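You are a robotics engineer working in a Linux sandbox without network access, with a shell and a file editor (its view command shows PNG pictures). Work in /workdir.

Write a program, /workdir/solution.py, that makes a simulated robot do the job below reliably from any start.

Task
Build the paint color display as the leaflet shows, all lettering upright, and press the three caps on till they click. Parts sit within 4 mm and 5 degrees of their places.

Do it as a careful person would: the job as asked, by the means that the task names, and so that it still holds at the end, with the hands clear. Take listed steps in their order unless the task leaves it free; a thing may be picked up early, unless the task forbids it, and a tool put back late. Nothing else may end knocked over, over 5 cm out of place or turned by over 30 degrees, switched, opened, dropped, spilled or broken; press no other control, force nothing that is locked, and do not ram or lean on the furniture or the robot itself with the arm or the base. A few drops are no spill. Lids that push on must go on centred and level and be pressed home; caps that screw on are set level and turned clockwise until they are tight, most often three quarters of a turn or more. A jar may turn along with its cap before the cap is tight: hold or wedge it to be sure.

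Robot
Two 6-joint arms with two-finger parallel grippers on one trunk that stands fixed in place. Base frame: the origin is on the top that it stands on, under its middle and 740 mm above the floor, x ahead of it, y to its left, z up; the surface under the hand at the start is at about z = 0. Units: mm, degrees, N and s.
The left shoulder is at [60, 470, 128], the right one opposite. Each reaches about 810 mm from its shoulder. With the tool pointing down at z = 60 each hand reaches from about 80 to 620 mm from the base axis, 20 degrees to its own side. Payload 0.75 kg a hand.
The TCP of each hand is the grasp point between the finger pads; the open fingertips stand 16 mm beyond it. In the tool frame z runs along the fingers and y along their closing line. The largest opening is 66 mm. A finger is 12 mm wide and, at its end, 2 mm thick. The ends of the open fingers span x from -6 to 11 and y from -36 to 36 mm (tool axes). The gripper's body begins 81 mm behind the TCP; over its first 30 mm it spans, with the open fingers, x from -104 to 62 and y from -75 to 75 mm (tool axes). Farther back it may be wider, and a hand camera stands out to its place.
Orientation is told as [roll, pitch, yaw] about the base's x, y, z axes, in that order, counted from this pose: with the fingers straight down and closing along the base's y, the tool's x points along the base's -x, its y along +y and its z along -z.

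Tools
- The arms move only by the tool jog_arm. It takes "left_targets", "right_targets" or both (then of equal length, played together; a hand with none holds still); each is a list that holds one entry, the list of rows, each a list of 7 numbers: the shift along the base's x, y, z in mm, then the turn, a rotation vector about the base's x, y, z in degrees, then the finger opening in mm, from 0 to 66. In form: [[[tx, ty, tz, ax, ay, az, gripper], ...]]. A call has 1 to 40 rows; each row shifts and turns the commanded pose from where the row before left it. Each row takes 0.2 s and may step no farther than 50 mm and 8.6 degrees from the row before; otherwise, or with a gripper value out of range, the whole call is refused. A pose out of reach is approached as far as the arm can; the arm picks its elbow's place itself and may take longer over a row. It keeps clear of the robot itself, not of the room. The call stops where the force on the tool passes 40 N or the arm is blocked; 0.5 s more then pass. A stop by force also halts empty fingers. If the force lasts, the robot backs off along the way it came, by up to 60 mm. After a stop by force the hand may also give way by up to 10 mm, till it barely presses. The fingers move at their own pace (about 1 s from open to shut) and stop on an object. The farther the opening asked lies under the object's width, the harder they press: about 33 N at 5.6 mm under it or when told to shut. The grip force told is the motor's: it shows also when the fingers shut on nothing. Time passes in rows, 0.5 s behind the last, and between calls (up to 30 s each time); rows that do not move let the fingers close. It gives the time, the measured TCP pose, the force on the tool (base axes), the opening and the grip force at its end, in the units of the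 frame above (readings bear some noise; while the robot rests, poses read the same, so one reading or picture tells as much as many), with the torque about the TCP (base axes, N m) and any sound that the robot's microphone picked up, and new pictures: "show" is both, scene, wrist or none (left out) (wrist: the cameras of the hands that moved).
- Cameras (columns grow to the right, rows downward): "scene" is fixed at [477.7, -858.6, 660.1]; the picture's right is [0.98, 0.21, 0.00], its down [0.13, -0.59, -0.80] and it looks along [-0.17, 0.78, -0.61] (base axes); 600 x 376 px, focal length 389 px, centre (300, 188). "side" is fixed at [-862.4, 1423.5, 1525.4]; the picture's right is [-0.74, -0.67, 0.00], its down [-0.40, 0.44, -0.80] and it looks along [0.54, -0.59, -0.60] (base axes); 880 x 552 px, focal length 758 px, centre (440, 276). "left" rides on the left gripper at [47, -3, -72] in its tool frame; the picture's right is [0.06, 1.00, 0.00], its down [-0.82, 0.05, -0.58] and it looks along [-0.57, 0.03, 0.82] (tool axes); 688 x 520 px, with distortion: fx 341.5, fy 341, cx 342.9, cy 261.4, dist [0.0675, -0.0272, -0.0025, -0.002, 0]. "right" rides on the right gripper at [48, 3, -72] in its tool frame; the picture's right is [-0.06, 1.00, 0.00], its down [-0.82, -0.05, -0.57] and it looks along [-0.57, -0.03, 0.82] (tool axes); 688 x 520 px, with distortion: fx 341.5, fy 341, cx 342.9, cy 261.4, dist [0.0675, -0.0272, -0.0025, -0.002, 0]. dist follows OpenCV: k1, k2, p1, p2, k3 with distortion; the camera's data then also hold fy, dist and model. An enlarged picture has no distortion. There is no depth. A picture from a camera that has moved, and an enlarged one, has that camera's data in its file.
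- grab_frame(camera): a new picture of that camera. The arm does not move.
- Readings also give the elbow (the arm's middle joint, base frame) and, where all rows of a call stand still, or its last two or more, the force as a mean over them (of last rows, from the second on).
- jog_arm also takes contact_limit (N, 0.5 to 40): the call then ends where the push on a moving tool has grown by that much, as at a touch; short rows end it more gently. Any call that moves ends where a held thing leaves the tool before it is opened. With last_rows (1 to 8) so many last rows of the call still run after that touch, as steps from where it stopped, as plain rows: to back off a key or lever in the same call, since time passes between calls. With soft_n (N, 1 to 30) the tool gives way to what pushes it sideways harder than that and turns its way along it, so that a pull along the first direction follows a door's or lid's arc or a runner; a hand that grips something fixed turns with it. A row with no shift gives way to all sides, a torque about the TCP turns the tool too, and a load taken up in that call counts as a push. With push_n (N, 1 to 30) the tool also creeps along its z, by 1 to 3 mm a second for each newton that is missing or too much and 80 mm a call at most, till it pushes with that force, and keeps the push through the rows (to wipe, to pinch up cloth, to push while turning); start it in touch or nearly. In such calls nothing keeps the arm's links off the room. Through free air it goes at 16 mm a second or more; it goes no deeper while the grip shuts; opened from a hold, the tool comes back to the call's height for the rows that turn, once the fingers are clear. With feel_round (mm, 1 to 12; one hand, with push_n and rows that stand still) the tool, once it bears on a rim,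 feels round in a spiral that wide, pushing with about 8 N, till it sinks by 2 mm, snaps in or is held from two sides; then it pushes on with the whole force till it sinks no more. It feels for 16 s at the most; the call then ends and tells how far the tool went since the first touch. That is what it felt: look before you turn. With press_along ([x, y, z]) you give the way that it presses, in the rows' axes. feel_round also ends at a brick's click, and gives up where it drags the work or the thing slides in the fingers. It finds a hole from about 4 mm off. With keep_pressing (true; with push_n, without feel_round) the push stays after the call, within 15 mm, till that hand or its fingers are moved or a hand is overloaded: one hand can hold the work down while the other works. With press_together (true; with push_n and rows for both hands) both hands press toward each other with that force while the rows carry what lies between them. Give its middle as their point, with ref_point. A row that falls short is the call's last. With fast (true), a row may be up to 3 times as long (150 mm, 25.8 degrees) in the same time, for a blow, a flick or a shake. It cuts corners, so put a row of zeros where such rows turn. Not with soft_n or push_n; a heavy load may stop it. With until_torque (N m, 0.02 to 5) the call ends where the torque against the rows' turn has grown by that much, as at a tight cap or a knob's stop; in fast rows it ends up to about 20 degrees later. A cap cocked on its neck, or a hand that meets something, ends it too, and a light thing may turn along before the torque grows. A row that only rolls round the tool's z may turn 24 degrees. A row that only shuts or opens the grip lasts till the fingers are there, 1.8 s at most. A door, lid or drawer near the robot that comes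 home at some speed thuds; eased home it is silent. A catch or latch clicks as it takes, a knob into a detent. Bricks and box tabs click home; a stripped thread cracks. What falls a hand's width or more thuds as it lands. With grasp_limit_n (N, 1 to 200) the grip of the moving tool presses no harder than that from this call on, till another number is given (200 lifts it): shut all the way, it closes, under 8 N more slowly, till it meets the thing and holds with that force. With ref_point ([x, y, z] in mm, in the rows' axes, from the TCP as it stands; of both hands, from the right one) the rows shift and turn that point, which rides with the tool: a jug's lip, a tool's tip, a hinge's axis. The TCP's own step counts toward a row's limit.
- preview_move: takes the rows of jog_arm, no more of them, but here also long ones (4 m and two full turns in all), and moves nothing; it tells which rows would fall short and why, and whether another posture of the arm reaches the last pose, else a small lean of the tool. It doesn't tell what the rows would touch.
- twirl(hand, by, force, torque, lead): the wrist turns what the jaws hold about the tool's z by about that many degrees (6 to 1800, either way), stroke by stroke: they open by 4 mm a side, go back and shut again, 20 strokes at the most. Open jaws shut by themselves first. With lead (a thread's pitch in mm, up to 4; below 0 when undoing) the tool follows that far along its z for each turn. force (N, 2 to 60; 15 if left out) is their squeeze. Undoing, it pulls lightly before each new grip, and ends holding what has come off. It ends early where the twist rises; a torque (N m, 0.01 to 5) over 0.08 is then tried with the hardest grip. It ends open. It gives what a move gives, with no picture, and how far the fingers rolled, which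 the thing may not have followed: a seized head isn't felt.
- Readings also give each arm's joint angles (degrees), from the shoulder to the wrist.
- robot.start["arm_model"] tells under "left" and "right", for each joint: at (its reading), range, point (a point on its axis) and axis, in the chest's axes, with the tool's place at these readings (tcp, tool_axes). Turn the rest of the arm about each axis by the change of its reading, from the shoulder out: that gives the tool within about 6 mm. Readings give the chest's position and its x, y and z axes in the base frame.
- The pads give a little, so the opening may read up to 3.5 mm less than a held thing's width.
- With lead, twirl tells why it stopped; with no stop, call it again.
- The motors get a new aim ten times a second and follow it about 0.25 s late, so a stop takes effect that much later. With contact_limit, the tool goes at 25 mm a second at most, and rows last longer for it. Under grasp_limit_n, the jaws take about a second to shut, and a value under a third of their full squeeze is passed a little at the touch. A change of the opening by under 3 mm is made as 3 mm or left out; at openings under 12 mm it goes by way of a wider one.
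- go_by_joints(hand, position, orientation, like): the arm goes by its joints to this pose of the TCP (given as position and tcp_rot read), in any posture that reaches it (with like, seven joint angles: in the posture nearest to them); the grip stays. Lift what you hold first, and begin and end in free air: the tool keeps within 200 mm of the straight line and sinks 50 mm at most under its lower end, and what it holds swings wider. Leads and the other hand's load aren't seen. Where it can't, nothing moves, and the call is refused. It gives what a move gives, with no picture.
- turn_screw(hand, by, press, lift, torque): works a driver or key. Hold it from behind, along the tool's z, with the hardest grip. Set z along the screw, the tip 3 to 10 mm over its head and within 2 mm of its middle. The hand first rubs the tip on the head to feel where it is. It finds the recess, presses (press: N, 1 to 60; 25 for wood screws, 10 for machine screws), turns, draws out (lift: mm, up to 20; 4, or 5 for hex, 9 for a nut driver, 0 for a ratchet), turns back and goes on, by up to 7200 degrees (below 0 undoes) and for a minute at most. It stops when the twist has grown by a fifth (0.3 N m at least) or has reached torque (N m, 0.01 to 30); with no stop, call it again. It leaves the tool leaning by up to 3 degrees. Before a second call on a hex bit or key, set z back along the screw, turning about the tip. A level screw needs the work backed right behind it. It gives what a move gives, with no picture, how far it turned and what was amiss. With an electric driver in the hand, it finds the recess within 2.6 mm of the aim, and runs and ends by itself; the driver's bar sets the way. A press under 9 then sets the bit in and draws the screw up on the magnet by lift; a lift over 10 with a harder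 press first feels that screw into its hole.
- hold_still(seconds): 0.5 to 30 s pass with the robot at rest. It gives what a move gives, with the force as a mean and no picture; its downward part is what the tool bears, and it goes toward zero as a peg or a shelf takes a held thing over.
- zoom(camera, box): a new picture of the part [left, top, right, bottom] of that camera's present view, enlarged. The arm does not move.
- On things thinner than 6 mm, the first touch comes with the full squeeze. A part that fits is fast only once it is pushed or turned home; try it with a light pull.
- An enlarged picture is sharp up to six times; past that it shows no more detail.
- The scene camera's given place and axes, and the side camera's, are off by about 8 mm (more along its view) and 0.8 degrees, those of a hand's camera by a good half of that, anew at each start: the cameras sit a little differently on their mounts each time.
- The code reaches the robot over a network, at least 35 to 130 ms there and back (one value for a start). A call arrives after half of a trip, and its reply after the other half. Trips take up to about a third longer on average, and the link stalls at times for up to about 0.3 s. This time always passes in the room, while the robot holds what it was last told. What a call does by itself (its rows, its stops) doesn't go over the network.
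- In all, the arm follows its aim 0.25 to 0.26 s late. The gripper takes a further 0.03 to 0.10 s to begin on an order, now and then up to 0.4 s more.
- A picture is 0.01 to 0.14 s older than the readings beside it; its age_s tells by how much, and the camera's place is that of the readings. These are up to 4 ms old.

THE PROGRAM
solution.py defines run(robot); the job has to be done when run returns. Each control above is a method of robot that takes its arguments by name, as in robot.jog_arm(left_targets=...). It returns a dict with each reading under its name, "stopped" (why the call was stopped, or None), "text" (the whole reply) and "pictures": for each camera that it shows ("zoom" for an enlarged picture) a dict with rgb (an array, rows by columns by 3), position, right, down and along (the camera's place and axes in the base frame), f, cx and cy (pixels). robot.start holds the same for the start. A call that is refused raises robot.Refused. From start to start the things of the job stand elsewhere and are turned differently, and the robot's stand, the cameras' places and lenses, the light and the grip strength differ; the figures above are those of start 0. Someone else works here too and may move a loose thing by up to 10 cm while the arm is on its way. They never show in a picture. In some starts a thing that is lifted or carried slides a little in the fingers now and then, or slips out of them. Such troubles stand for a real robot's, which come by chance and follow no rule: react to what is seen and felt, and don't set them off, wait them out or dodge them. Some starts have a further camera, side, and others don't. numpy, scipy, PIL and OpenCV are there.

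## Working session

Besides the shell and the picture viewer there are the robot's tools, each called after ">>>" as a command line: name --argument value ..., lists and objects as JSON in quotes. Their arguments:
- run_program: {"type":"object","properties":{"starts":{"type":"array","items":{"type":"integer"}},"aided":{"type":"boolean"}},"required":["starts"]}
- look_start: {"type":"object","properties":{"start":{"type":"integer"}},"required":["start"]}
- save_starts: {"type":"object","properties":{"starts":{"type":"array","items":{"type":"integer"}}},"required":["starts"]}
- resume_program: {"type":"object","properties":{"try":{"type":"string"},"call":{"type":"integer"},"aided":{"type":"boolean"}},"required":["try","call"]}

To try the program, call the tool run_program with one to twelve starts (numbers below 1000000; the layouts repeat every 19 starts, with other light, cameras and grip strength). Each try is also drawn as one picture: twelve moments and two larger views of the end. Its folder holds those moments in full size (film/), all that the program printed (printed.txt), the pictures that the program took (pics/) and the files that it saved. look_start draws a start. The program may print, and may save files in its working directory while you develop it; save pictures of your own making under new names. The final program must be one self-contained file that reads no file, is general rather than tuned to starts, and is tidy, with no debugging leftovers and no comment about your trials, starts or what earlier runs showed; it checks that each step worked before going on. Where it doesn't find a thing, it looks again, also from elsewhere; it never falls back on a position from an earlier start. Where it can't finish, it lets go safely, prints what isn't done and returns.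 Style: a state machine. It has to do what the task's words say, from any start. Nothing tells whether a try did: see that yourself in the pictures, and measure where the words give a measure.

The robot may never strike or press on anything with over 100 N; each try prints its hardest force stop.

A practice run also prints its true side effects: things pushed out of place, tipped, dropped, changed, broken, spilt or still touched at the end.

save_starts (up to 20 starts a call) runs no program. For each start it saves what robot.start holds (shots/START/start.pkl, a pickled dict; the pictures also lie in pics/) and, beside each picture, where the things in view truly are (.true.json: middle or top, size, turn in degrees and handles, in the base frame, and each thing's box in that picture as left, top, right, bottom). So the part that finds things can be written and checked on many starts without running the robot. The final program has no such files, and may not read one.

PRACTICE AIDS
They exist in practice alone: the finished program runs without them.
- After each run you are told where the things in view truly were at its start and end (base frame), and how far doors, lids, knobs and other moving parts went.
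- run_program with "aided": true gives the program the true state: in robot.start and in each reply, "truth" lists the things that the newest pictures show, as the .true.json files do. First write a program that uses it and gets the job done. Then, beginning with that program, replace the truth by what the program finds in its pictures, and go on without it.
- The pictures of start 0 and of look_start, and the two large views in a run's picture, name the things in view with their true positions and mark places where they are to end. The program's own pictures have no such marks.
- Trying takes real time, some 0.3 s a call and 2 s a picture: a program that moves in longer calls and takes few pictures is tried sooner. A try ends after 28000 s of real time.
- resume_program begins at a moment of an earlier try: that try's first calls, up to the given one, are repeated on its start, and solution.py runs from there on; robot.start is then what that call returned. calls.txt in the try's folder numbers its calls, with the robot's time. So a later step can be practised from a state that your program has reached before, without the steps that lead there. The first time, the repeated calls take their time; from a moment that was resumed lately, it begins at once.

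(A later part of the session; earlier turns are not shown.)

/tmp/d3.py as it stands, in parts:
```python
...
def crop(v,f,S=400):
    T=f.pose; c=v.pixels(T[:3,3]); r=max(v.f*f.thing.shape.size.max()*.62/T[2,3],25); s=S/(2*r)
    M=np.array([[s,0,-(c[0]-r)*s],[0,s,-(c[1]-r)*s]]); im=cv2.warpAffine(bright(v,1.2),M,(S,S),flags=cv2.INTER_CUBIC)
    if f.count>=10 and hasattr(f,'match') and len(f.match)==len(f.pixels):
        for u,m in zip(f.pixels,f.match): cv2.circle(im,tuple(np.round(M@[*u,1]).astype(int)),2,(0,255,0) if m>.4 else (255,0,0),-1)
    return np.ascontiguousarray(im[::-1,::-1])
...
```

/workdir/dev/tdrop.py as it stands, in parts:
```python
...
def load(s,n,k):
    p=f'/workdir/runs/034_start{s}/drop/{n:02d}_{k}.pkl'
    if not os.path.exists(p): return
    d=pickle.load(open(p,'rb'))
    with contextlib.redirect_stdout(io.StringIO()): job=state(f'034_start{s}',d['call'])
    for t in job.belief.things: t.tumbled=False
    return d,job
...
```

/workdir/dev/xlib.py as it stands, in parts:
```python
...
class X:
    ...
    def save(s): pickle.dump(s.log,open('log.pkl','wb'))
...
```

>>> run_program --starts '[190000,209001,228002,247003,266004,285008,304015,323016,342017,361018]' --aided false

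```text
start 190000: the program ran to its end; ended at 1571 s after 800 calls; force stops 0; side effects: none; picture: runs/048_start190000/film.png
truly, at the start (base frame, mm): display plinth middle [399.0, -45.0, 17.0], turned -80.0 degrees; title sign middle [535.0, -391.0, 16.0], turned 105.0 degrees; top rail middle [233.0, -18.0, 6.0], turned 78.0 degrees; grooved post middle [471.0, -296.0, 93.0], turned -97.0 degrees; grooved post middle [464.0, -361.0, 93.0], turned -97.0 degrees; grooved post middle [456.0, -427.0, 93.0], turned -97.0 degrees; red sample slat middle [84.0, 204.0, 16.0], turned -2.0 degrees; orange sample slat middle [182.0, 173.0, 16.0], turned -126.0 degrees; yellow sample slat middle [414.0, 137.0, 16.0], turned -165.0 degrees; white sample slat middle [254.0, 347.0, 16.0], turned 79.0 degrees; black sample slat middle [459.0, 426.0, 16.0], turned -176.0 degrees; blue sample slat middle [376.0, 216.0, 22.0], turned -90.0 degrees; green sample slat middle [163.0, 343.0, 16.0], turned 54.0 degrees; pink sample slat middle [534.0, 303.0, 16.0], turned -18.0 degrees; china post cap middle [111.0, 0.0, 12.0], turned 74.0 degrees; china post cap middle [316.0, -253.0, 12.0], turned -147.0 degrees
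truly, at the end (base frame, mm): display plinth middle [399.0, -45.0, 17.0], turned -80.0 degrees; title sign middle [368.0, -50.0, 38.0], turned 100.0 degrees; top rail middle [413.0, -42.0, 170.0], turned 100.0 degrees; grooved post middle [413.0, -42.0, 99.0], turned -80.0 degrees; grooved post middle [430.0, -141.0, 99.0], turned -80.0 degrees; grooved post middle [396.0, 56.0, 99.0], turned -80.0 degrees; red sample slat middle [404.0, 7.0, 50.0], turned 100.0 degrees; orange sample slat middle [404.0, 8.0, 82.0], turned -80.0 degrees; yellow sample slat middle [404.0, 7.0, 114.0], turned -80.0 degrees; white sample slat middle [404.0, 7.0, 146.0], turned -80.0 degrees; black sample slat middle [421.0, -91.0, 50.0], turned -80.0 degrees; blue sample slat middle [421.0, -91.0, 82.0], turned -80.0 degrees; green sample slat middle [421.0, -91.0, 114.0], turned -80.0 degrees; pink sample slat middle [421.0, -91.0, 146.0], turned -80.0 degrees; china post cap middle [396.0, 56.0, 188.0], turned 131.0 degrees; china post cap middle [413.0, -42.0, 188.0], turned 107.0 degrees
the display is built

start 209001: the program ran to its end; ended at 1666 s after 838 calls; force stops 0; side effects: none; picture: runs/048_start209001/film.png
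truly, at the start (base frame, mm): display plinth middle [379.0, -48.0, 17.0], turned -90.0 degrees; title sign middle [182.0, -195.0, 16.0], turned -35.0 degrees; top rail middle [240.0, -30.0, 6.0], turned -90.0 degrees; grooved post middle [371.0, -272.0, 93.0], turned -82.0 degrees; grooved post middle [380.0, -337.0, 93.0], turned -82.0 degrees; grooved post middle [388.0, -403.0, 93.0], turned -82.0 degrees; red sample slat middle [575.0, 229.0, 16.0], turned 69.0 degrees; orange sample slat middle [276.0, 114.0, 16.0], turned -177.0 degrees; yellow sample slat middle [541.0, 411.0, 16.0], turned 136.0 degrees; white sample slat middle [503.0, 272.0, 16.0], turned 115.0 degrees; black sample slat middle [268.0, 426.0, 16.0], turned 162.0 degrees; blue sample slat middle [172.0, 80.0, 16.0], turned -48.0 degrees; green sample slat middle [334.0, 324.0, 22.0], turned -90.0 degrees; pink sample slat middle [117.0, 253.0, 16.0], turned 83.0 degrees; china post cap middle [478.0, -92.0, 12.0], turned -43.0 degrees; china post cap middle [173.0, -37.0, 12.0], turned 165.0 degrees
truly, at the end (base frame, mm): display plinth middle [379.0, -48.0, 17.0], turned -90.0 degrees; title sign middle [347.0, -47.0, 38.0], turned 90.0 degrees; top rail middle [393.0, -48.0, 170.0], turned -90.0 degrees; grooved post middle [393.0, -48.0, 99.0], turned -90.0 degrees; grooved post middle [392.0, -147.0, 99.0], turned -90.0 degrees; grooved post middle [393.0, 52.0, 99.0], turned -90.0 degrees; red sample slat middle [393.0, 2.0, 50.0], turned 90.0 degrees; orange sample slat middle [393.0, 2.0, 82.0], turned 90.0 degrees; yellow sample slat middle [393.0, 2.0, 114.0], turned 89.0 degrees; white sample slat middle [393.0, 2.0, 146.0], turned 89.0 degrees; black sample slat middle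 [393.0, -97.0, 50.0], turned 90.0 degrees; blue sample slat middle [393.0, -97.0, 82.0], turned -90.0 degrees; green sample slat middle [393.0, -97.0, 114.0], turned 90.0 degrees; pink sample slat middle [392.0, -97.0, 146.0], turned 90.0 degrees; china post cap middle [392.0, -147.0, 188.0], turned 166.0 degrees; china post cap middle [393.0, 52.0, 188.0], turned -106.0 degrees
the green has slid in the fingers
the display is built

start 228002: the program ran to its end; ended at 1584 s after 834 calls; force stops 0; side effects: none; picture: runs/048_start228002/film.png
truly, at the start (base frame, mm): display plinth middle [356.0, 14.0, 17.0], turned -101.0 degrees; title sign middle [209.0, -229.0, 16.0], turned 143.0 degrees; top rail middle [242.0, 30.0, 6.0], turned -90.0 degrees; grooved post middle [444.0, -260.0, 93.0], turned -98.0 degrees; grooved post middle [435.0, -325.0, 93.0], turned -98.0 degrees; grooved post middle [426.0, -391.0, 93.0], turned -98.0 degrees; red sample slat middle [334.0, 266.0, 22.0], turned -90.0 degrees; orange sample slat middle [188.0, 201.0, 16.0], turned 103.0 degrees; yellow sample slat middle [559.0, 295.0, 16.0], turned 24.0 degrees; white sample slat middle [115.0, 284.0, 16.0], turned 12.0 degrees; black sample slat middle [487.0, 481.0, 16.0], turned 1.0 degrees; blue sample slat middle [491.0, 168.0, 16.0], turned 99.0 degrees; green sample slat middle [334.0, 374.0, 22.0], turned -90.0 degrees; pink sample slat middle [165.0, 31.0, 16.0], turned -105.0 degrees; china post cap middle [403.0, -160.0, 12.0], turned 132.0 degrees; china post cap middle [187.0, -130.0, 12.0], turned -57.0 degrees
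truly, at the end (base frame, mm): display plinth middle [356.0, 14.0, 17.0], turned -101.0 degrees; title sign middle [325.0, 19.0, 38.0], turned -101.0 degrees; top rail middle [370.0, 12.0, 170.0], turned -100.0 degrees; grooved post middle [370.0, 12.0, 99.0], turned -101.0 degrees; grooved post middle [352.0, -86.0, 99.0], turned -101.0 degrees; grooved post middle [388.0, 110.0, 99.0], turned -101.0 degrees; red sample slat middle [379.0, 61.0, 50.0], turned 79.0 degrees; orange sample slat middle [379.0, 62.0, 82.0], turned -101.0 degrees; yellow sample slat middle [379.0, 62.0, 114.0], turned -101.0 degrees; white sample slat middle [379.0, 62.0, 146.0], turned 79.0 degrees; black sample slat middle [361.0, -38.0, 50.0], turned 80.0 degrees; blue sample slat middle [361.0, -37.0, 82.0], turned 79.0 degrees; green sample slat middle [361.0, -37.0, 114.0], turned 79.0 degrees; pink sample slat middle [361.0, -36.0, 146.0], turned -101.0 degrees; china post cap middle [352.0, -86.0, 188.0], turned 64.0 degrees; china post cap middle [388.0, 110.0, 188.0], turned 32.0 degrees
the display is built

start 247003: the program ran to its end; ended at 1690 s after 845 calls; force stops 0; side effects: none; picture: runs/048_start247003/film.png
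truly, at the start (base frame, mm): display plinth middle [364.0, -18.0, 17.0], turned -89.0 degrees; title sign middle [525.0, -322.0, 16.0], turned 101.0 degrees; top rail middle [243.0, 65.0, 6.0], turned 93.0 degrees; grooved post middle [443.0, -218.0, 93.0], turned -84.0 degrees; grooved post middle [451.0, -284.0, 93.0], turned -84.0 degrees; grooved post middle [458.0, -349.0, 93.0], turned -84.0 degrees; red sample slat middle [234.0, 395.0, 16.0], turned -106.0 degrees; orange sample slat middle [123.0, 176.0, 16.0], turned -37.0 degrees; yellow sample slat middle [458.0, 211.0, 16.0], turned -130.0 degrees; white sample slat middle [172.0, 247.0, 16.0], turned 10.0 degrees; black sample slat middle [520.0, 400.0, 16.0], turned 167.0 degrees; blue sample slat middle [139.0, -1.0, 16.0], turned 140.0 degrees; green sample slat middle [634.0, 269.0, 16.0], turned 7.0 degrees; pink sample slat middle [424.0, 149.0, 16.0], turned 173.0 degrees; china post cap middle [257.0, -190.0, 12.0], turned 131.0 degrees; china post cap middle [287.0, -359.0, 12.0], turned 10.0 degrees
truly, at the end (base frame, mm): display plinth middle [364.0, -18.0, 17.0], turned -89.0 degrees; title sign middle [333.0, -18.0, 38.0], turned 91.0 degrees; top rail middle [378.0, -17.0, 170.0], turned 91.0 degrees; grooved post middle [378.0, -18.0, 99.0], turned -88.0 degrees; grooved post middle [381.0, -117.0, 99.0], turned -88.0 degrees; grooved post middle [376.0, 82.0, 99.0], turned -88.0 degrees; red sample slat middle [377.0, 33.0, 50.0], turned 91.0 degrees; orange sample slat middle [377.0, 33.0, 82.0], turned 91.0 degrees; yellow sample slat middle [377.0, 32.0, 114.0], turned -88.0 degrees; white sample slat middle [377.0, 32.0, 146.0], turned 91.0 degrees; black sample slat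 middle [380.0, -68.0, 50.0], turned 91.0 degrees; blue sample slat middle [380.0, -67.0, 82.0], turned 92.0 degrees; green sample slat middle [380.0, -67.0, 114.0], turned 92.0 degrees; pink sample slat middle [380.0, -67.0, 146.0], turned 91.0 degrees; china post cap middle [378.0, -18.0, 188.0], turned -122.0 degrees; china post cap middle [381.0, -117.0, 188.0], turned -137.0 degrees
the display is built

start 266004: the program ran to its end; ended at 1677 s after 844 calls; force stops 0; side effects: none; picture: runs/048_start266004/film.png
truly, at the start (base frame, mm): display plinth middle [355.0, -30.0, 17.0], turned -90.0 degrees; title sign middle [344.0, -451.0, 16.0], turned 81.0 degrees; top rail middle [466.0, -84.0, 6.0], turned 91.0 degrees; grooved post middle [302.0, -229.0, 93.0], turned -70.0 degrees; grooved post middle [325.0, -291.0, 93.0], turned -70.0 degrees; grooved post middle [347.0, -353.0, 93.0], turned -70.0 degrees; red sample slat middle [533.0, 313.0, 16.0], turned -14.0 degrees; orange sample slat middle [325.0, 443.0, 16.0], turned -177.0 degrees; yellow sample slat middle [483.0, 199.0, 16.0], turned -66.0 degrees; white sample slat middle [233.0, 65.0, 16.0], turned 11.0 degrees; black sample slat middle [467.0, 95.0, 16.0], turned -50.0 degrees; blue sample slat middle [195.0, 260.0, 16.0], turned -95.0 degrees; green sample slat middle [80.0, 294.0, 16.0], turned -125.0 degrees; pink sample slat middle [176.0, 149.0, 16.0], turned -90.0 degrees; china post cap middle [207.0, -63.0, 12.0], turned 117.0 degrees; china post cap middle [543.0, -406.0, 12.0], turned -114.0 degrees
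truly, at the end (base frame, mm): display plinth middle [355.0, -30.0, 17.0], turned -90.0 degrees; title sign middle [324.0, -30.0, 38.0], turned 90.0 degrees; top rail middle [369.0, -30.0, 170.0], turned 90.0 degrees; grooved post middle [369.0, -30.0, 99.0], turned 90.0 degrees; grooved post middle [369.0, -130.0, 99.0], turned -90.0 degrees; grooved post middle [369.0, 70.0, 99.0], turned -90.0 degrees; red sample slat middle [369.0, 21.0, 50.0], turned -90.0 degrees; orange sample slat middle [369.0, 20.0, 82.0], turned -90.0 degrees; yellow sample slat middle [369.0, 21.0, 114.0], turned -90.0 degrees; white sample slat middle [369.0, 21.0, 146.0], turned -90.0 degrees; black sample slat middle [369.0, -80.0, 50.0], turned -90.0 degrees; blue sample slat middle [369.0, -79.0, 82.0], turned 90.0 degrees; green sample slat middle [369.0, -79.0, 114.0], turned 90.0 degrees; pink sample slat middle [370.0, -79.0, 146.0], turned -90.0 degrees; china post cap middle [369.0, 70.0, 188.0], turned -128.0 degrees; china post cap middle [369.0, -30.0, 188.0], turned 91.0 degrees
the orange has slid in the fingers
the display is built

start 285008: the program ran to its end; ended at 1759 s after 916 calls; force stops 0; side effects: none; picture: runs/048_start285008/film.png
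truly, at the start (base frame, mm): display plinth middle [432.0, 62.0, 17.0], turned -81.0 degrees; title sign middle [458.0, -109.0, 16.0], turned -7.0 degrees; top rail middle [180.0, 254.0, 6.0], turned -120.0 degrees; grooved post middle [414.0, -193.0, 93.0], turned -82.0 degrees; grooved post middle [422.0, -259.0, 93.0], turned -82.0 degrees; grooved post middle [431.0, -324.0, 93.0], turned -82.0 degrees; red sample slat middle [241.0, 16.0, 16.0], turned 143.0 degrees; orange sample slat middle [350.0, 519.0, 16.0], turned 9.0 degrees; yellow sample slat middle [472.0, 303.0, 16.0], turned 68.0 degrees; white sample slat middle [292.0, 424.0, 22.0], turned -90.0 degrees; black sample slat middle [418.0, 424.0, 22.0], turned -90.0 degrees; blue sample slat middle [208.0, 458.0, 16.0], turned -85.0 degrees; green sample slat middle [497.0, 418.0, 16.0], turned -92.0 degrees; pink sample slat middle [292.0, 316.0, 22.0], turned -90.0 degrees; china post cap middle [310.0, -23.0, 12.0], turned -171.0 degrees; china post cap middle [305.0, -385.0, 12.0], turned -56.0 degrees
truly, at the end (base frame, mm): display plinth middle [432.0, 62.0, 17.0], turned -81.0 degrees; title sign middle [401.0, 57.0, 38.0], turned 99.0 degrees; top rail middle [446.0, 64.0, 170.0], turned 99.0 degrees; grooved post middle [430.0, 163.0, 99.0], turned -81.0 degrees; grooved post middle [462.0, -34.0, 99.0], turned -81.0 degrees; grooved post middle [446.0, 64.0, 99.0], turned -81.0 degrees; red sample slat middle [438.0, 114.0, 50.0], turned 99.0 degrees; orange sample slat middle [438.0, 114.0, 82.0], turned 99.0 degrees; yellow sample slat middle [438.0, 114.0, 114.0], turned 99.0 degrees; white sample slat middle [438.0, 114.0, 146.0], turned 99.0 degrees; black sample slat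 middle [455.0, 15.0, 50.0], turned 99.0 degrees; blue sample slat middle [454.0, 15.0, 82.0], turned 99.0 degrees; green sample slat middle [454.0, 15.0, 114.0], turned 99.0 degrees; pink sample slat middle [454.0, 15.0, 146.0], turned 99.0 degrees; china post cap middle [430.0, 163.0, 188.0], turned -162.0 degrees; china post cap middle [446.0, 64.0, 188.0], turned -129.0 degrees
the white is not where it was
the pink has slid in the fingers
the cap has slid in the fingers
the display is built

start 304015: the program ran to its end; ended at 1582 s after 841 calls; force stops 0; side effects: none; picture: runs/048_start304015/film.png
truly, at the start (base frame, mm): display plinth middle [217.0, -173.0, 17.0], turned -66.0 degrees; title sign middle [476.0, -85.0, 16.0], turned 65.0 degrees; top rail middle [181.0, 108.0, 6.0], turned 84.0 degrees; grooved post middle [430.0, -225.0, 93.0], turned -94.0 degrees; grooved post middle [426.0, -291.0, 93.0], turned -94.0 degrees; grooved post middle [422.0, -357.0, 93.0], turned -94.0 degrees; red sample slat middle [375.0, 135.0, 5.0], turned 175.0 degrees; orange sample slat middle [179.0, 337.0, 16.0], turned -16.0 degrees; yellow sample slat middle [274.0, 144.0, 16.0], turned 129.0 degrees; white sample slat middle [374.0, 450.0, 16.0], turned -40.0 degrees; black sample slat middle [484.0, 191.0, 16.0], turned 179.0 degrees; blue sample slat middle [394.0, 68.0, 16.0], turned 106.0 degrees; green sample slat middle [473.0, 371.0, 16.0], turned -85.0 degrees; pink sample slat middle [269.0, 35.0, 16.0], turned -67.0 degrees; china post cap middle [286.0, -398.0, 12.0], turned 179.0 degrees; china post cap middle [185.0, -367.0, 12.0], turned -122.0 degrees
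truly, at the end (base frame, mm): display plinth middle [217.0, -173.0, 17.0], turned -66.0 degrees; title sign middle [187.0, -186.0, 38.0], turned 114.0 degrees; top rail middle [229.0, -167.0, 170.0], turned -66.0 degrees; grooved post middle [188.0, -76.0, 99.0], turned -66.0 degrees; grooved post middle [229.0, -167.0, 99.0], turned -66.0 degrees; grooved post middle [270.0, -259.0, 99.0], turned -65.0 degrees; red sample slat middle [209.0, -121.0, 50.0], turned -66.0 degrees; orange sample slat middle [209.0, -121.0, 82.0], turned 114.0 degrees; yellow sample slat middle [209.0, -121.0, 114.0], turned -66.0 degrees; white sample slat middle [209.0, -121.0, 146.0], turned 114.0 degrees; black sample slat middle [250.0, -213.0, 50.0], turned 114.0 degrees; blue sample slat middle [250.0, -212.0, 82.0], turned 114.0 degrees; green sample slat middle [250.0, -212.0, 114.0], turned -66.0 degrees; pink sample slat middle [250.0, -213.0, 146.0], turned 114.0 degrees; china post cap middle [229.0, -167.0, 188.0], turned -74.0 degrees; china post cap middle [270.0, -259.0, 188.0], turned -125.0 degrees
the post has slid in the fingers
the white is not home yet
the display is built

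start 323016: the program ran to its end; ended at 1949 s after 1019 calls; force stops 0; side effects: none; picture: runs/048_start323016/film.png
truly, at the start (base frame, mm): display plinth middle [349.0, -6.0, 17.0], turned -76.0 degrees; title sign middle [189.0, -26.0, 4.0], turned -102.0 degrees; top rail middle [177.0, 71.0, 6.0], turned -122.0 degrees; grooved post middle [327.0, -207.0, 93.0], turned -84.0 degrees; grooved post middle [334.0, -273.0, 93.0], turned -84.0 degrees; grooved post middle [340.0, -338.0, 93.0], turned -84.0 degrees; red sample slat middle [284.0, 266.0, 22.0], turned -90.0 degrees; orange sample slat middle [326.0, 374.0, 22.0], turned -90.0 degrees; yellow sample slat middle [471.0, 310.0, 16.0], turned 37.0 degrees; white sample slat middle [294.0, 493.0, 16.0], turned -42.0 degrees; black sample slat middle [505.0, 404.0, 16.0], turned 149.0 degrees; blue sample slat middle [467.0, 86.0, 16.0], turned -101.0 degrees; green sample slat middle [173.0, 341.0, 16.0], turned 51.0 degrees; pink sample slat middle [72.0, 217.0, 16.0], turned 159.0 degrees; china post cap middle [181.0, -236.0, 12.0], turned -26.0 degrees; china post cap middle [330.0, -465.0, 12.0], turned -47.0 degrees
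truly, at the end (base frame, mm): display plinth middle [349.0, -6.0, 17.0], turned -76.0 degrees; title sign middle [318.0, -13.0, 38.0], turned 104.0 degrees; top rail middle [363.0, -2.0, 170.0], turned -76.0 degrees; grooved post middle [363.0, -2.0, 99.0], turned -76.0 degrees; grooved post middle [387.0, -100.0, 99.0], turned -76.0 degrees; grooved post middle [339.0, 95.0, 99.0], turned -76.0 degrees; red sample slat middle [352.0, 46.0, 50.0], turned 104.0 degrees; orange sample slat middle [352.0, 46.0, 82.0], turned 104.0 degrees; yellow sample slat middle [351.0, 46.0, 114.0], turned 104.0 degrees; white sample slat middle [351.0, 46.0, 146.0], turned 104.0 degrees; black sample slat middle [375.0, -51.0, 50.0], turned 104.0 degrees; blue sample slat middle [375.0, -51.0, 82.0], turned 104.0 degrees; green sample slat middle [375.0, -51.0, 114.0], turned -76.0 degrees; pink sample slat middle [375.0, -51.0, 146.0], turned -76.0 degrees; china post cap middle [339.0, 95.0, 188.0], turned 124.0 degrees; china post cap middle [363.0, -2.0, 188.0], turned 102.0 degrees
the black is not in its place
the black has slid in the fingers
the display is built

start 342017: the program ran to its end; ended at 1509 s after 815 calls; force stops 0; side effects: none; picture: runs/048_start342017/film.png
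truly, at the start (base frame, mm): display plinth middle [304.0, 62.0, 17.0], turned -92.0 degrees; title sign middle [121.0, -74.0, 16.0], turned -111.0 degrees; top rail middle [191.0, 63.0, 6.0], turned -93.0 degrees; grooved post middle [386.0, -138.0, 93.0], turned -90.0 degrees; grooved post middle [386.0, -204.0, 93.0], turned -90.0 degrees; grooved post middle [386.0, -270.0, 93.0], turned -90.0 degrees; red sample slat middle [126.0, 151.0, 16.0], turned -88.0 degrees; orange sample slat middle [347.0, 240.0, 16.0], turned -6.0 degrees; yellow sample slat middle [425.0, 130.0, 16.0], turned 178.0 degrees; white sample slat middle [242.0, 424.0, 22.0], turned -90.0 degrees; black sample slat middle [438.0, 274.0, 16.0], turned 94.0 degrees; blue sample slat middle [237.0, 537.0, 16.0], turned 174.0 degrees; green sample slat middle [151.0, 283.0, 16.0], turned -91.0 degrees; pink sample slat middle [533.0, 326.0, 16.0], turned -171.0 degrees; china post cap middle [202.0, -135.0, 12.0], turned 156.0 degrees; china post cap middle [99.0, -319.0, 12.0], turned -126.0 degrees
truly, at the end (base frame, mm): display plinth middle [304.0, 61.0, 17.0], turned -92.0 degrees; title sign middle [272.0, 62.0, 38.0], turned -92.0 degrees; top rail middle [318.0, 61.0, 170.0], turned 88.0 degrees; grooved post middle [318.0, 61.0, 99.0], turned -92.0 degrees; grooved post middle [314.0, -39.0, 99.0], turned -92.0 degrees; grooved post middle [322.0, 161.0, 99.0], turned -92.0 degrees; red sample slat middle [320.0, 111.0, 50.0], turned 88.0 degrees; orange sample slat middle [320.0, 111.0, 82.0], turned 88.0 degrees; yellow sample slat middle [320.0, 110.0, 114.0], turned 88.0 degrees; white sample slat middle [320.0, 110.0, 146.0], turned 88.0 degrees; black sample slat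 middle [316.0, 11.0, 50.0], turned -92.0 degrees; blue sample slat middle [316.0, 11.0, 82.0], turned -92.0 degrees; green sample slat middle [316.0, 11.0, 114.0], turned 88.0 degrees; pink sample slat middle [316.0, 11.0, 146.0], turned 88.0 degrees; china post cap middle [322.0, 160.0, 188.0], turned 114.0 degrees; china post cap middle [314.0, -39.0, 188.0], turned 81.0 degrees
the display is built

start 361018: the program ran to its end; ended at 1445 s after 722 calls; force stops 0; side effects: none; picture: runs/048_start361018/film.png
truly, at the start (base frame, mm): display plinth middle [336.0, 25.0, 17.0], turned -85.0 degrees; title sign middle [525.0, -332.0, 16.0], turned 81.0 degrees; top rail middle [227.0, -30.0, 6.0], turned -89.0 degrees; grooved post middle [313.0, -250.0, 93.0], turned -55.0 degrees; grooved post middle [351.0, -304.0, 93.0], turned -55.0 degrees; grooved post middle [389.0, -357.0, 93.0], turned -55.0 degrees; red sample slat middle [498.0, 288.0, 16.0], turned -81.0 degrees; orange sample slat middle [524.0, 369.0, 16.0], turned -166.0 degrees; yellow sample slat middle [481.0, 111.0, 16.0], turned 34.0 degrees; white sample slat middle [208.0, 277.0, 16.0], turned -168.0 degrees; black sample slat middle [173.0, 124.0, 16.0], turned -76.0 degrees; blue sample slat middle [376.0, 266.0, 22.0], turned -90.0 degrees; green sample slat middle [153.0, 359.0, 16.0], turned 19.0 degrees; pink sample slat middle [176.0, -88.0, 16.0], turned -110.0 degrees; china post cap middle [456.0, -53.0, 12.0], turned -91.0 degrees; china post cap middle [163.0, -191.0, 12.0], turned 66.0 degrees
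truly, at the end (base frame, mm): display plinth middle [336.0, 25.0, 17.0], turned -85.0 degrees; title sign middle [304.0, 22.0, 38.0], turned 95.0 degrees; top rail middle [350.0, 26.0, 170.0], turned -85.0 degrees; grooved post middle [342.0, 126.0, 99.0], turned 95.0 degrees; grooved post middle [350.0, 26.0, 99.0], turned 95.0 degrees; grooved post middle [358.0, -74.0, 99.0], turned -85.0 degrees; red sample slat middle [346.0, 76.0, 50.0], turned 94.0 degrees; orange sample slat middle [346.0, 76.0, 82.0], turned 94.0 degrees; yellow sample slat middle [346.0, 77.0, 114.0], turned -86.0 degrees; white sample slat middle [346.0, 76.0, 146.0], turned -85.0 degrees; black sample slat middle [354.0, -24.0, 50.0], turned -86.0 degrees; blue sample slat middle [354.0, -23.0, 82.0], turned -86.0 degrees; green sample slat middle [354.0, -23.0, 114.0], turned 94.0 degrees; pink sample slat middle [354.0, -23.0, 146.0], turned 95.0 degrees; china post cap middle [350.0, 26.0, 188.0], turned -105.0 degrees; china post cap middle [342.0, 126.0, 188.0], turned -168.0 degrees
the display is built
```

```bash
cd /workdir; cat dev/ends.py dev/tops.py | cut -c1-220; ls runs/048_start190000 runs/048_start190000/film; ls runs/048_start190000/pics | tail -4; python dev/ends.py 048
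```

```text
"""python dev/ends.py RUN: end frames -> /tmp/e.png ; last zooms turned upright -> /tmp/z.png"""
import sys,glob,json,numpy as np
from PIL import Image,ImageDraw
rs=sorted(glob.glob(f'/workdir/runs/{sys.argv[1]}_start*')); n=len(rs); cols=3 if n<=9 else 4; rows=-(-n//cols)
E=Image.new('RGB',(cols*480,rows*400),'white'); Zm=Image.new('RGB',(cols*480,rows*440),'white')
for k,r in enumerate(rs):
    im=Image.open(sorted(glob.glob(r+'/film/*'))[-1]).convert('RGB').crop((220,110,520,360)).resize((480,400),Image.LANCZOS)
    ImageDraw.Draw(im).text((4,4),r.split('start')[1],fill='red'); E.paste(im,(480*(k%cols),400*(k//cols)))
    f=sorted(glob.glob(r+'/pics/*_zoom.png'),key=lambda f:int(f.split('/')[-1].split('_')[0]))[-1]; j=json.load(open(f[:-3]+'json')); j=j.get('camera',j) if isinstance(j.get('camera'),dict) else j
    im=Image.open(f).convert('RGB'); ang=np.degrees(np.arctan2(j['right'][2],-j['down'][2]))
    im=im.rotate(ang,Image.BICUBIC,expand=True); im.thumbnail((480,440)); ImageDraw.Draw(im).text((4,4),r.split('start')[1],fill='red'); Zm.paste(im,(480*(k%cols),440*(k//cols)))
E.save('/tmp/e.png'); Zm.save('/tmp/z.png')
"""python dev/tops.py RUN start:x,y,yaw ... : best late views of the top rows and of the sign, upright -> /tmp/z.png"""
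import sys,glob,json,numpy as np,cv2
from PIL import Image,ImageDraw
tiles=[]
for a in sys.argv[2:]:
    s,p=a.split(':'); x,y,yaw=map(float,p.split(',')); c,sn=np.cos(np.radians(yaw)),np.sin(np.radians(yaw)); ex,ey=np.array([c,sn,0]),np.array([-sn,c,0]); O=np.array([x,y,0])
    fs=sorted(glob.glob(f'/workdir/runs/{sys.argv[1]}_start{s}/pics/*.png'),key=lambda f:int(f.split('/')[-1].split('_')[0]))
    def best(fs,pts,colour):
        out=[]
        for f in fs:
            j=json.load(open(f[:-3]+'json')); im=Image.open(f); R=np.array([j['right'],j['down'],j['along']]); d=pts-np.array(j['position']); q=d@R.T
            if q[:,2].min()<30: continue
            F=j.get('f',j.get('fx')); u=q[:,:2]/q[:,2:]*F+[j['cx'],j['cy']]; ins=((u>0)&(u<im.size)).all(1).mean()
            face=abs(d.mean(0)@ey)/np.linalg.norm(d.mean(0)); out.append((ins**3*face**2*min(F/q[:,2].mean(),2.2),f,j,u))
        return sorted(out,key=lambda e:-e[0])
    for name,sel,pts,k in (('top',fs[int(len(fs)*.72):],np.array([O+ex*u+ey*14+[0,0,z] for u in(-85,-30,30,85) for z in(50,114,150)]),2),('sign',fs[-9:],np.array([O+ex*u-ey*38+[0,0,z] for u in(-50,50) for z in(42,70)]),1
        for sc,f,j,u in best(sel,pts,None)[:k]:
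            im=Image.open(f).convert('RGB'); lo,hi=np.maximum(u.min(0)-70,0),np.minimum(u.max(0)+70,im.size); im=im.crop((*lo,*hi))
            im=im.rotate(np.degrees(np.arctan2(j['right'][2],-j['down'][2])),Image.BICUBIC,expand=True); r=min(330/im.size[0],290/im.size[1]); im=im.resize((int(im.size[0]*r),int(im.size[1]*r)),Image.LANCZOS)
            ImageDraw.Draw(im).text((4,4),s+' '+f.split('/')[-1],fill='cyan'); tiles.append(im)
W=Image.new('RGB',(6*330,-(-len(tiles)//6)*290),'white')
for k,im in enumerate(tiles): W.paste(im,(330*(k%6),290*(k//6)))
W.save('/tmp/z.png')
runs/048_start190000:
calls.txt
film
film.png
pics
printed.txt
solution.py

runs/048_start190000/film:
00_0s.png
01_48s.png
02_85s.png
03_144s.png
04_243s.png
05_347s.png
06_548s.png
07_720s.png
08_894s.png
09_1105s.png
10_1299s.png
11_1571s.png
853_zoom.json
853_zoom.png
858_zoom.json
858_zoom.png
```

View /tmp/e.png

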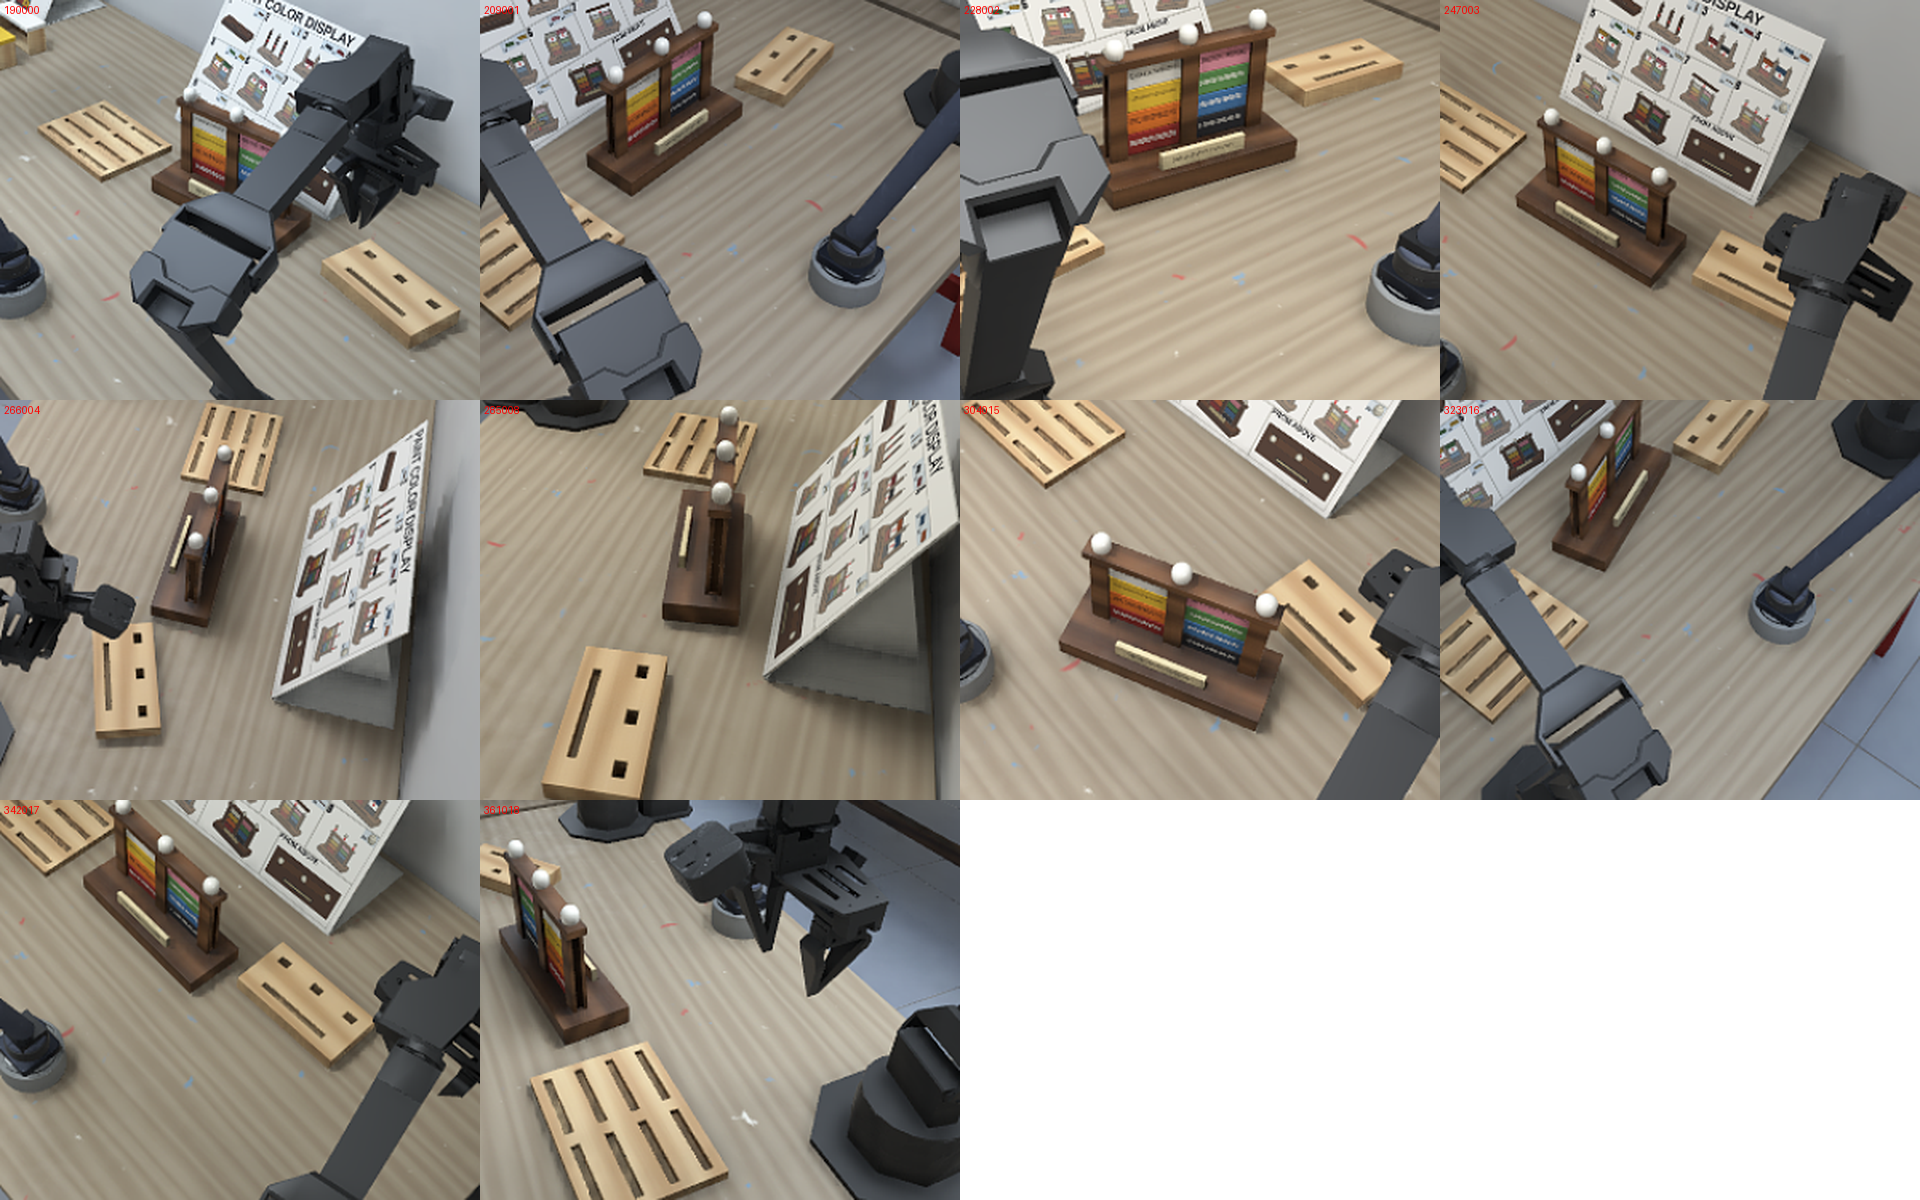

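```bash
cd /workdir; python dev/tops.py 048 190000:399,-45,-80 209001:379,-48,-90 228002:356,14,-101 247003:364,-18,-89 266004:355,-30,-90 285008:432,62,-81 304015:217,-173,-66 323016:349,-6,-76 342017:304,61,-92 361018:336,25,-85; python - <<'E'
from PIL import Image
import glob
ims=[]
for s in (190000,323016):
    im=Image.open(f'/workdir/runs/048_start{s}/film.png').convert('RGB'); w,h=im.size
    ims.append(im.crop((0,int(h*.6),w,h)))
w=1300; ims=[i.resize((w,int(i.size[1]*w/i.size[0]))) for i in ims]
W=Image.new('RGB',(w,sum(i.size[1] for i in ims))); y=0
for i in ims: W.paste(i,(0,y)); y+=i.size[1]
W.save('/tmp/e.png'); print(W.size)
E
```

```text
(1300, 812)
```

View /tmp/z.png

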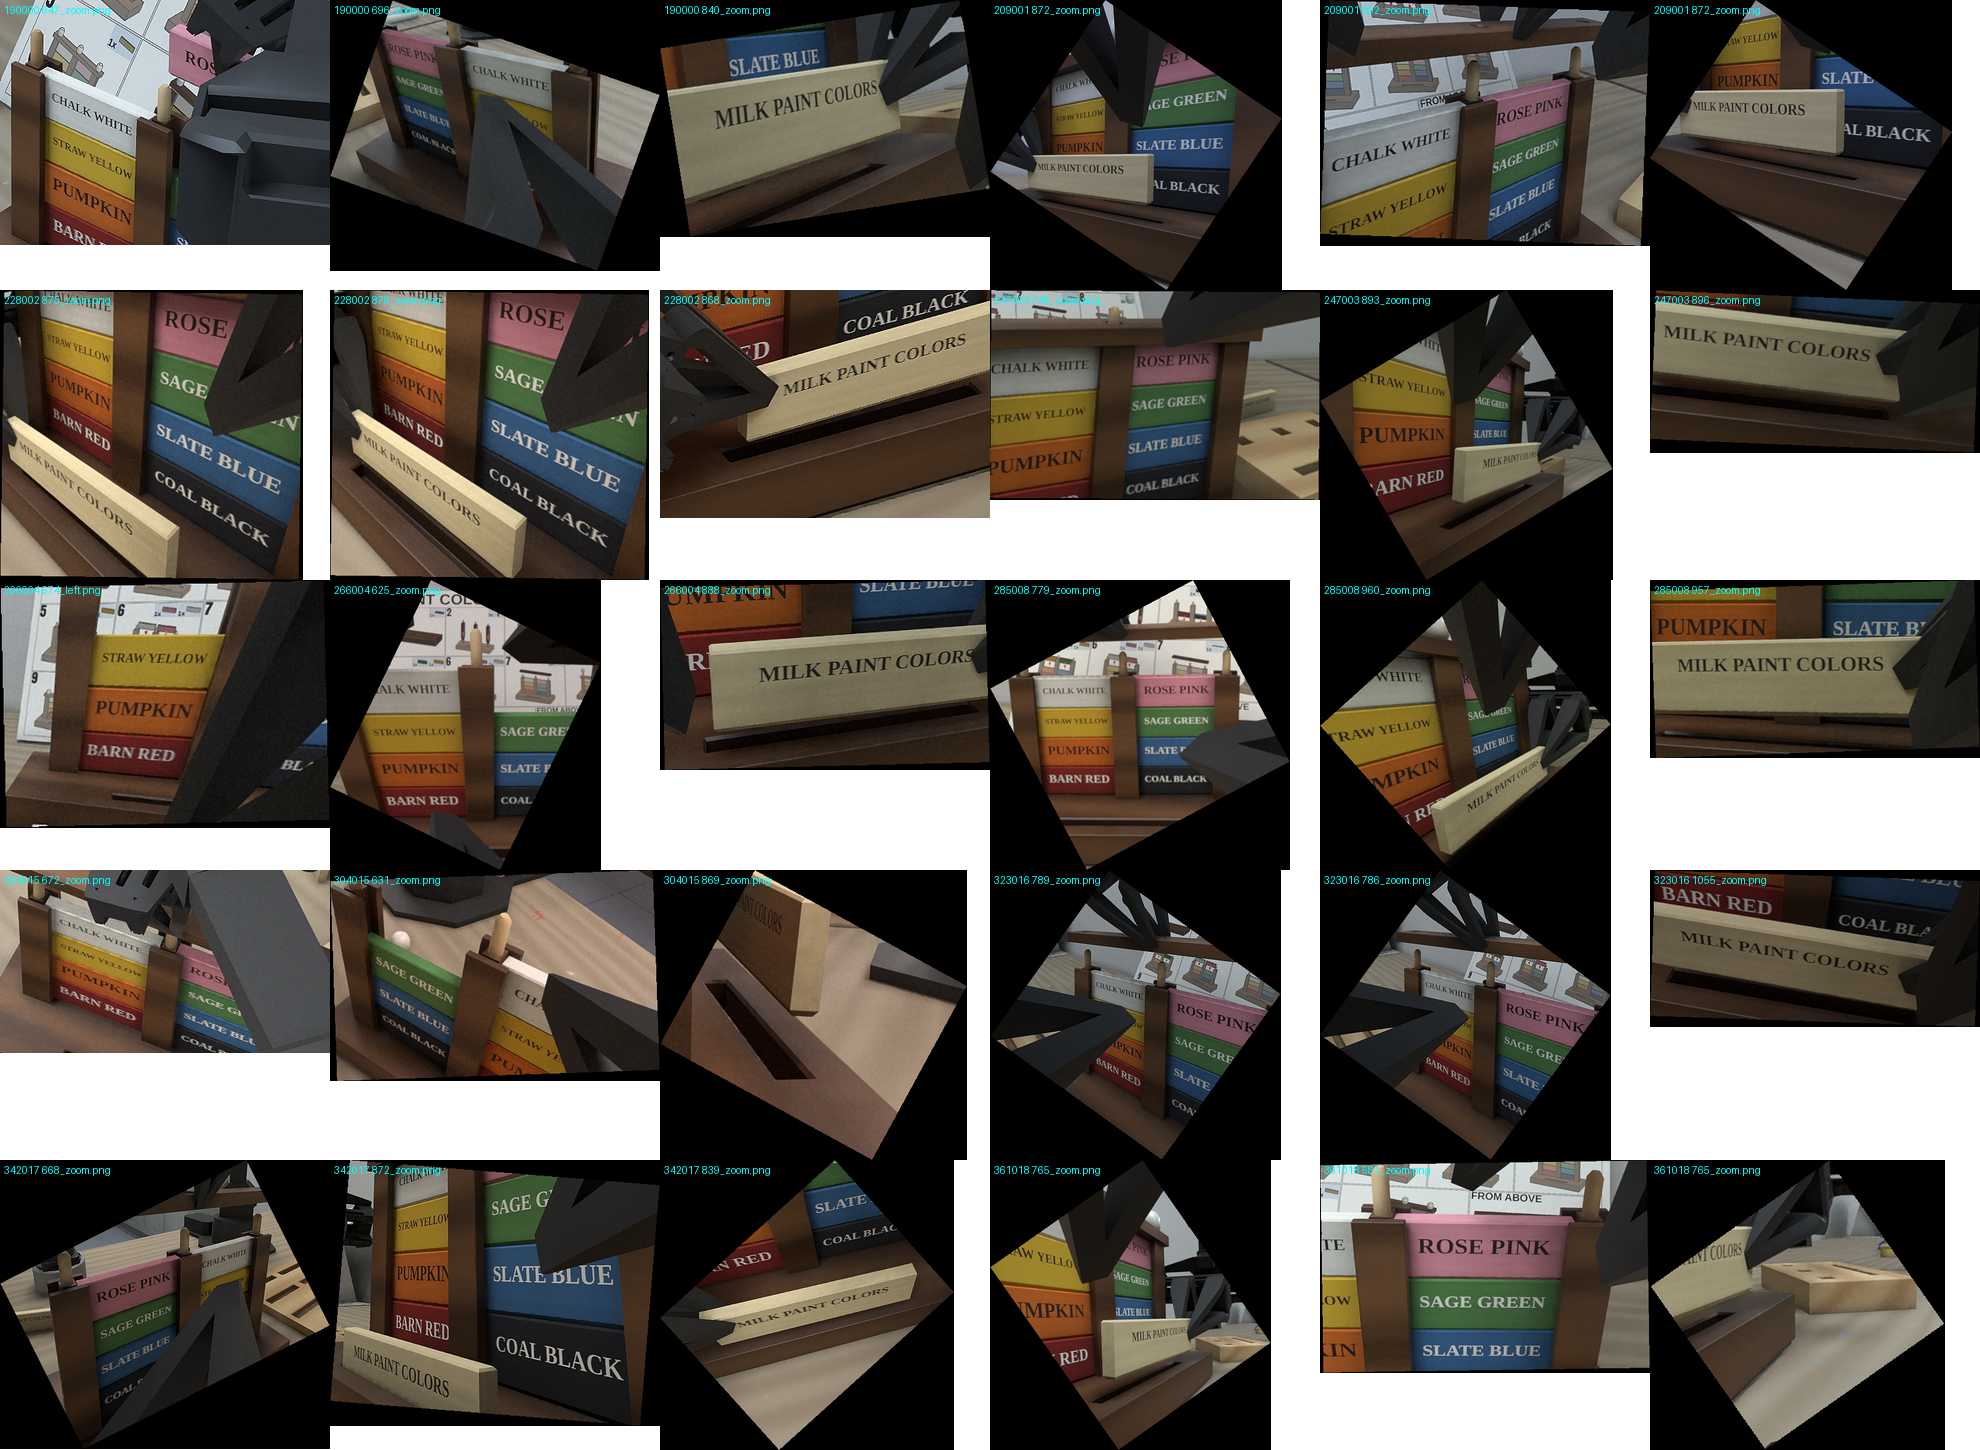

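View /tmp/e.png

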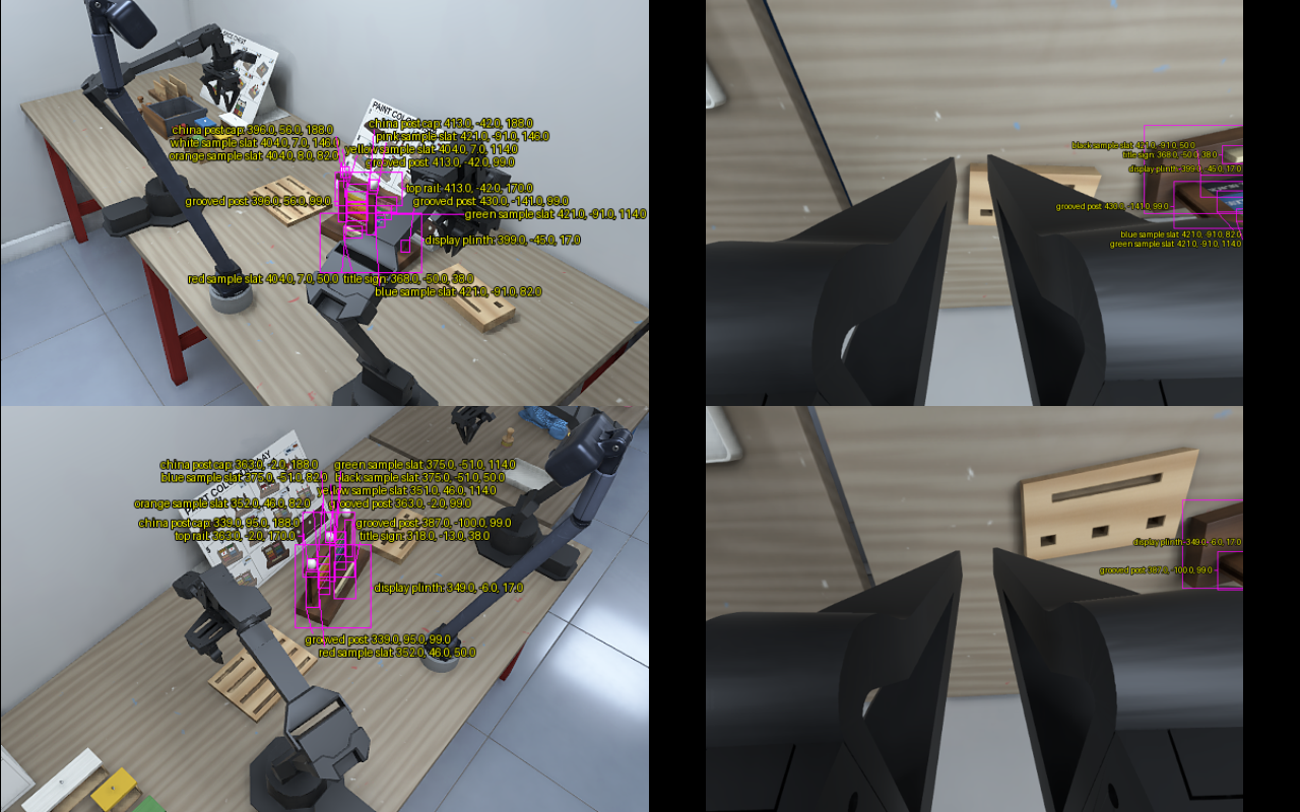

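```bash
cd /workdir; cat > /tmp/t.py <<'E'
import glob,json,numpy as np
from PIL import Image,ImageDraw
def views(s,P,half,lo,hi,k,normal=None):
    fs=sorted(glob.glob(f'/workdir/runs/048_start{s}/pics/*.png'),key=lambda f:int(f.split('/')[-1].split('_')[0])); fs=fs[int(lo*len(fs)):int(hi*len(fs))]; out=[]
    for f in fs:
        j=json.load(open(f[:-3]+'json')); im=Image.open(f); R=np.array([j['right'],j['down'],j['along']]); d=np.array(P)-j['position']; q=R@d
        if q[2]<60: continue
        F=j.get('f',j.get('fx')); u=q[:2]/q[2]*F+[j['cx'],j['cy']]; r=half*F/q[2]
        if (u>.6*r).all() and (u<np.array(im.size)-.6*r).all(): out.append((min(r,120)*(abs(d@normal)/np.linalg.norm(d) if normal is not None else 1),f,u,r,j))
    out=sorted(out,key=lambda e:-e[0])[:k] if normal is not None else out[-k:]
    for _,f,u,r,j in out:
        im=Image.open(f).convert('RGB').crop((*(u-r),*(u+r))).resize((200,200),Image.LANCZOS).rotate(np.degrees(np.arctan2(j['right'][2],-j['down'][2])),Image.BICUBIC)
        ImageDraw.Draw(im).text((2,2),f"{s} {f.split('/')[-1][:-4]}",fill='cyan'); yield im
n=np.array([1,0,0])
T=[*views(266004,[370,-79,146],55,.72,1,2,n),*views(209001,[393,2,50],55,.4,1,2,n),*views(361018,[354,-24,50],55,.4,.9,2,n),*views(190000,[430,-141,188],40,.8,1,3),*views(323016,[387,-100,188],40,.8,1,3)]
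W=Image.new('RGB',(1200,400),'white')
for k,im in enumerate(T): W.paste(im,(200*(k%6),200*(k//6)))
W.save('/tmp/z.png')
E
python /tmp/t.py; head -3 runs/048_start323016/calls.txt | cut -c1-200; cat runs/048_start323016/printed.txt | head; ls runs/048_start323016/film; for r in runs/048_*; do echo -n "$(grep -c -i 'snap' $r/calls.txt)/$(grep -c -i 'thud\|left the tool' $r/calls.txt) "; done
```

```text
1 0.9 s go_by_joints
2 4.3 s jog_arm
3 5.5 s jog_arm
the black is not in its place
the black has slid in the fingers
the display is built
00_0s.png
01_47s.png
02_101s.png
03_168s.png
04_274s.png
05_432s.png
06_707s.png
07_872s.png
08_1085s.png
09_1344s.png
10_1655s.png
11_1949s.png
0/0 0/0 0/0 0/0 0/0 0/0 0/0 0/0 0/0 0/0 
```

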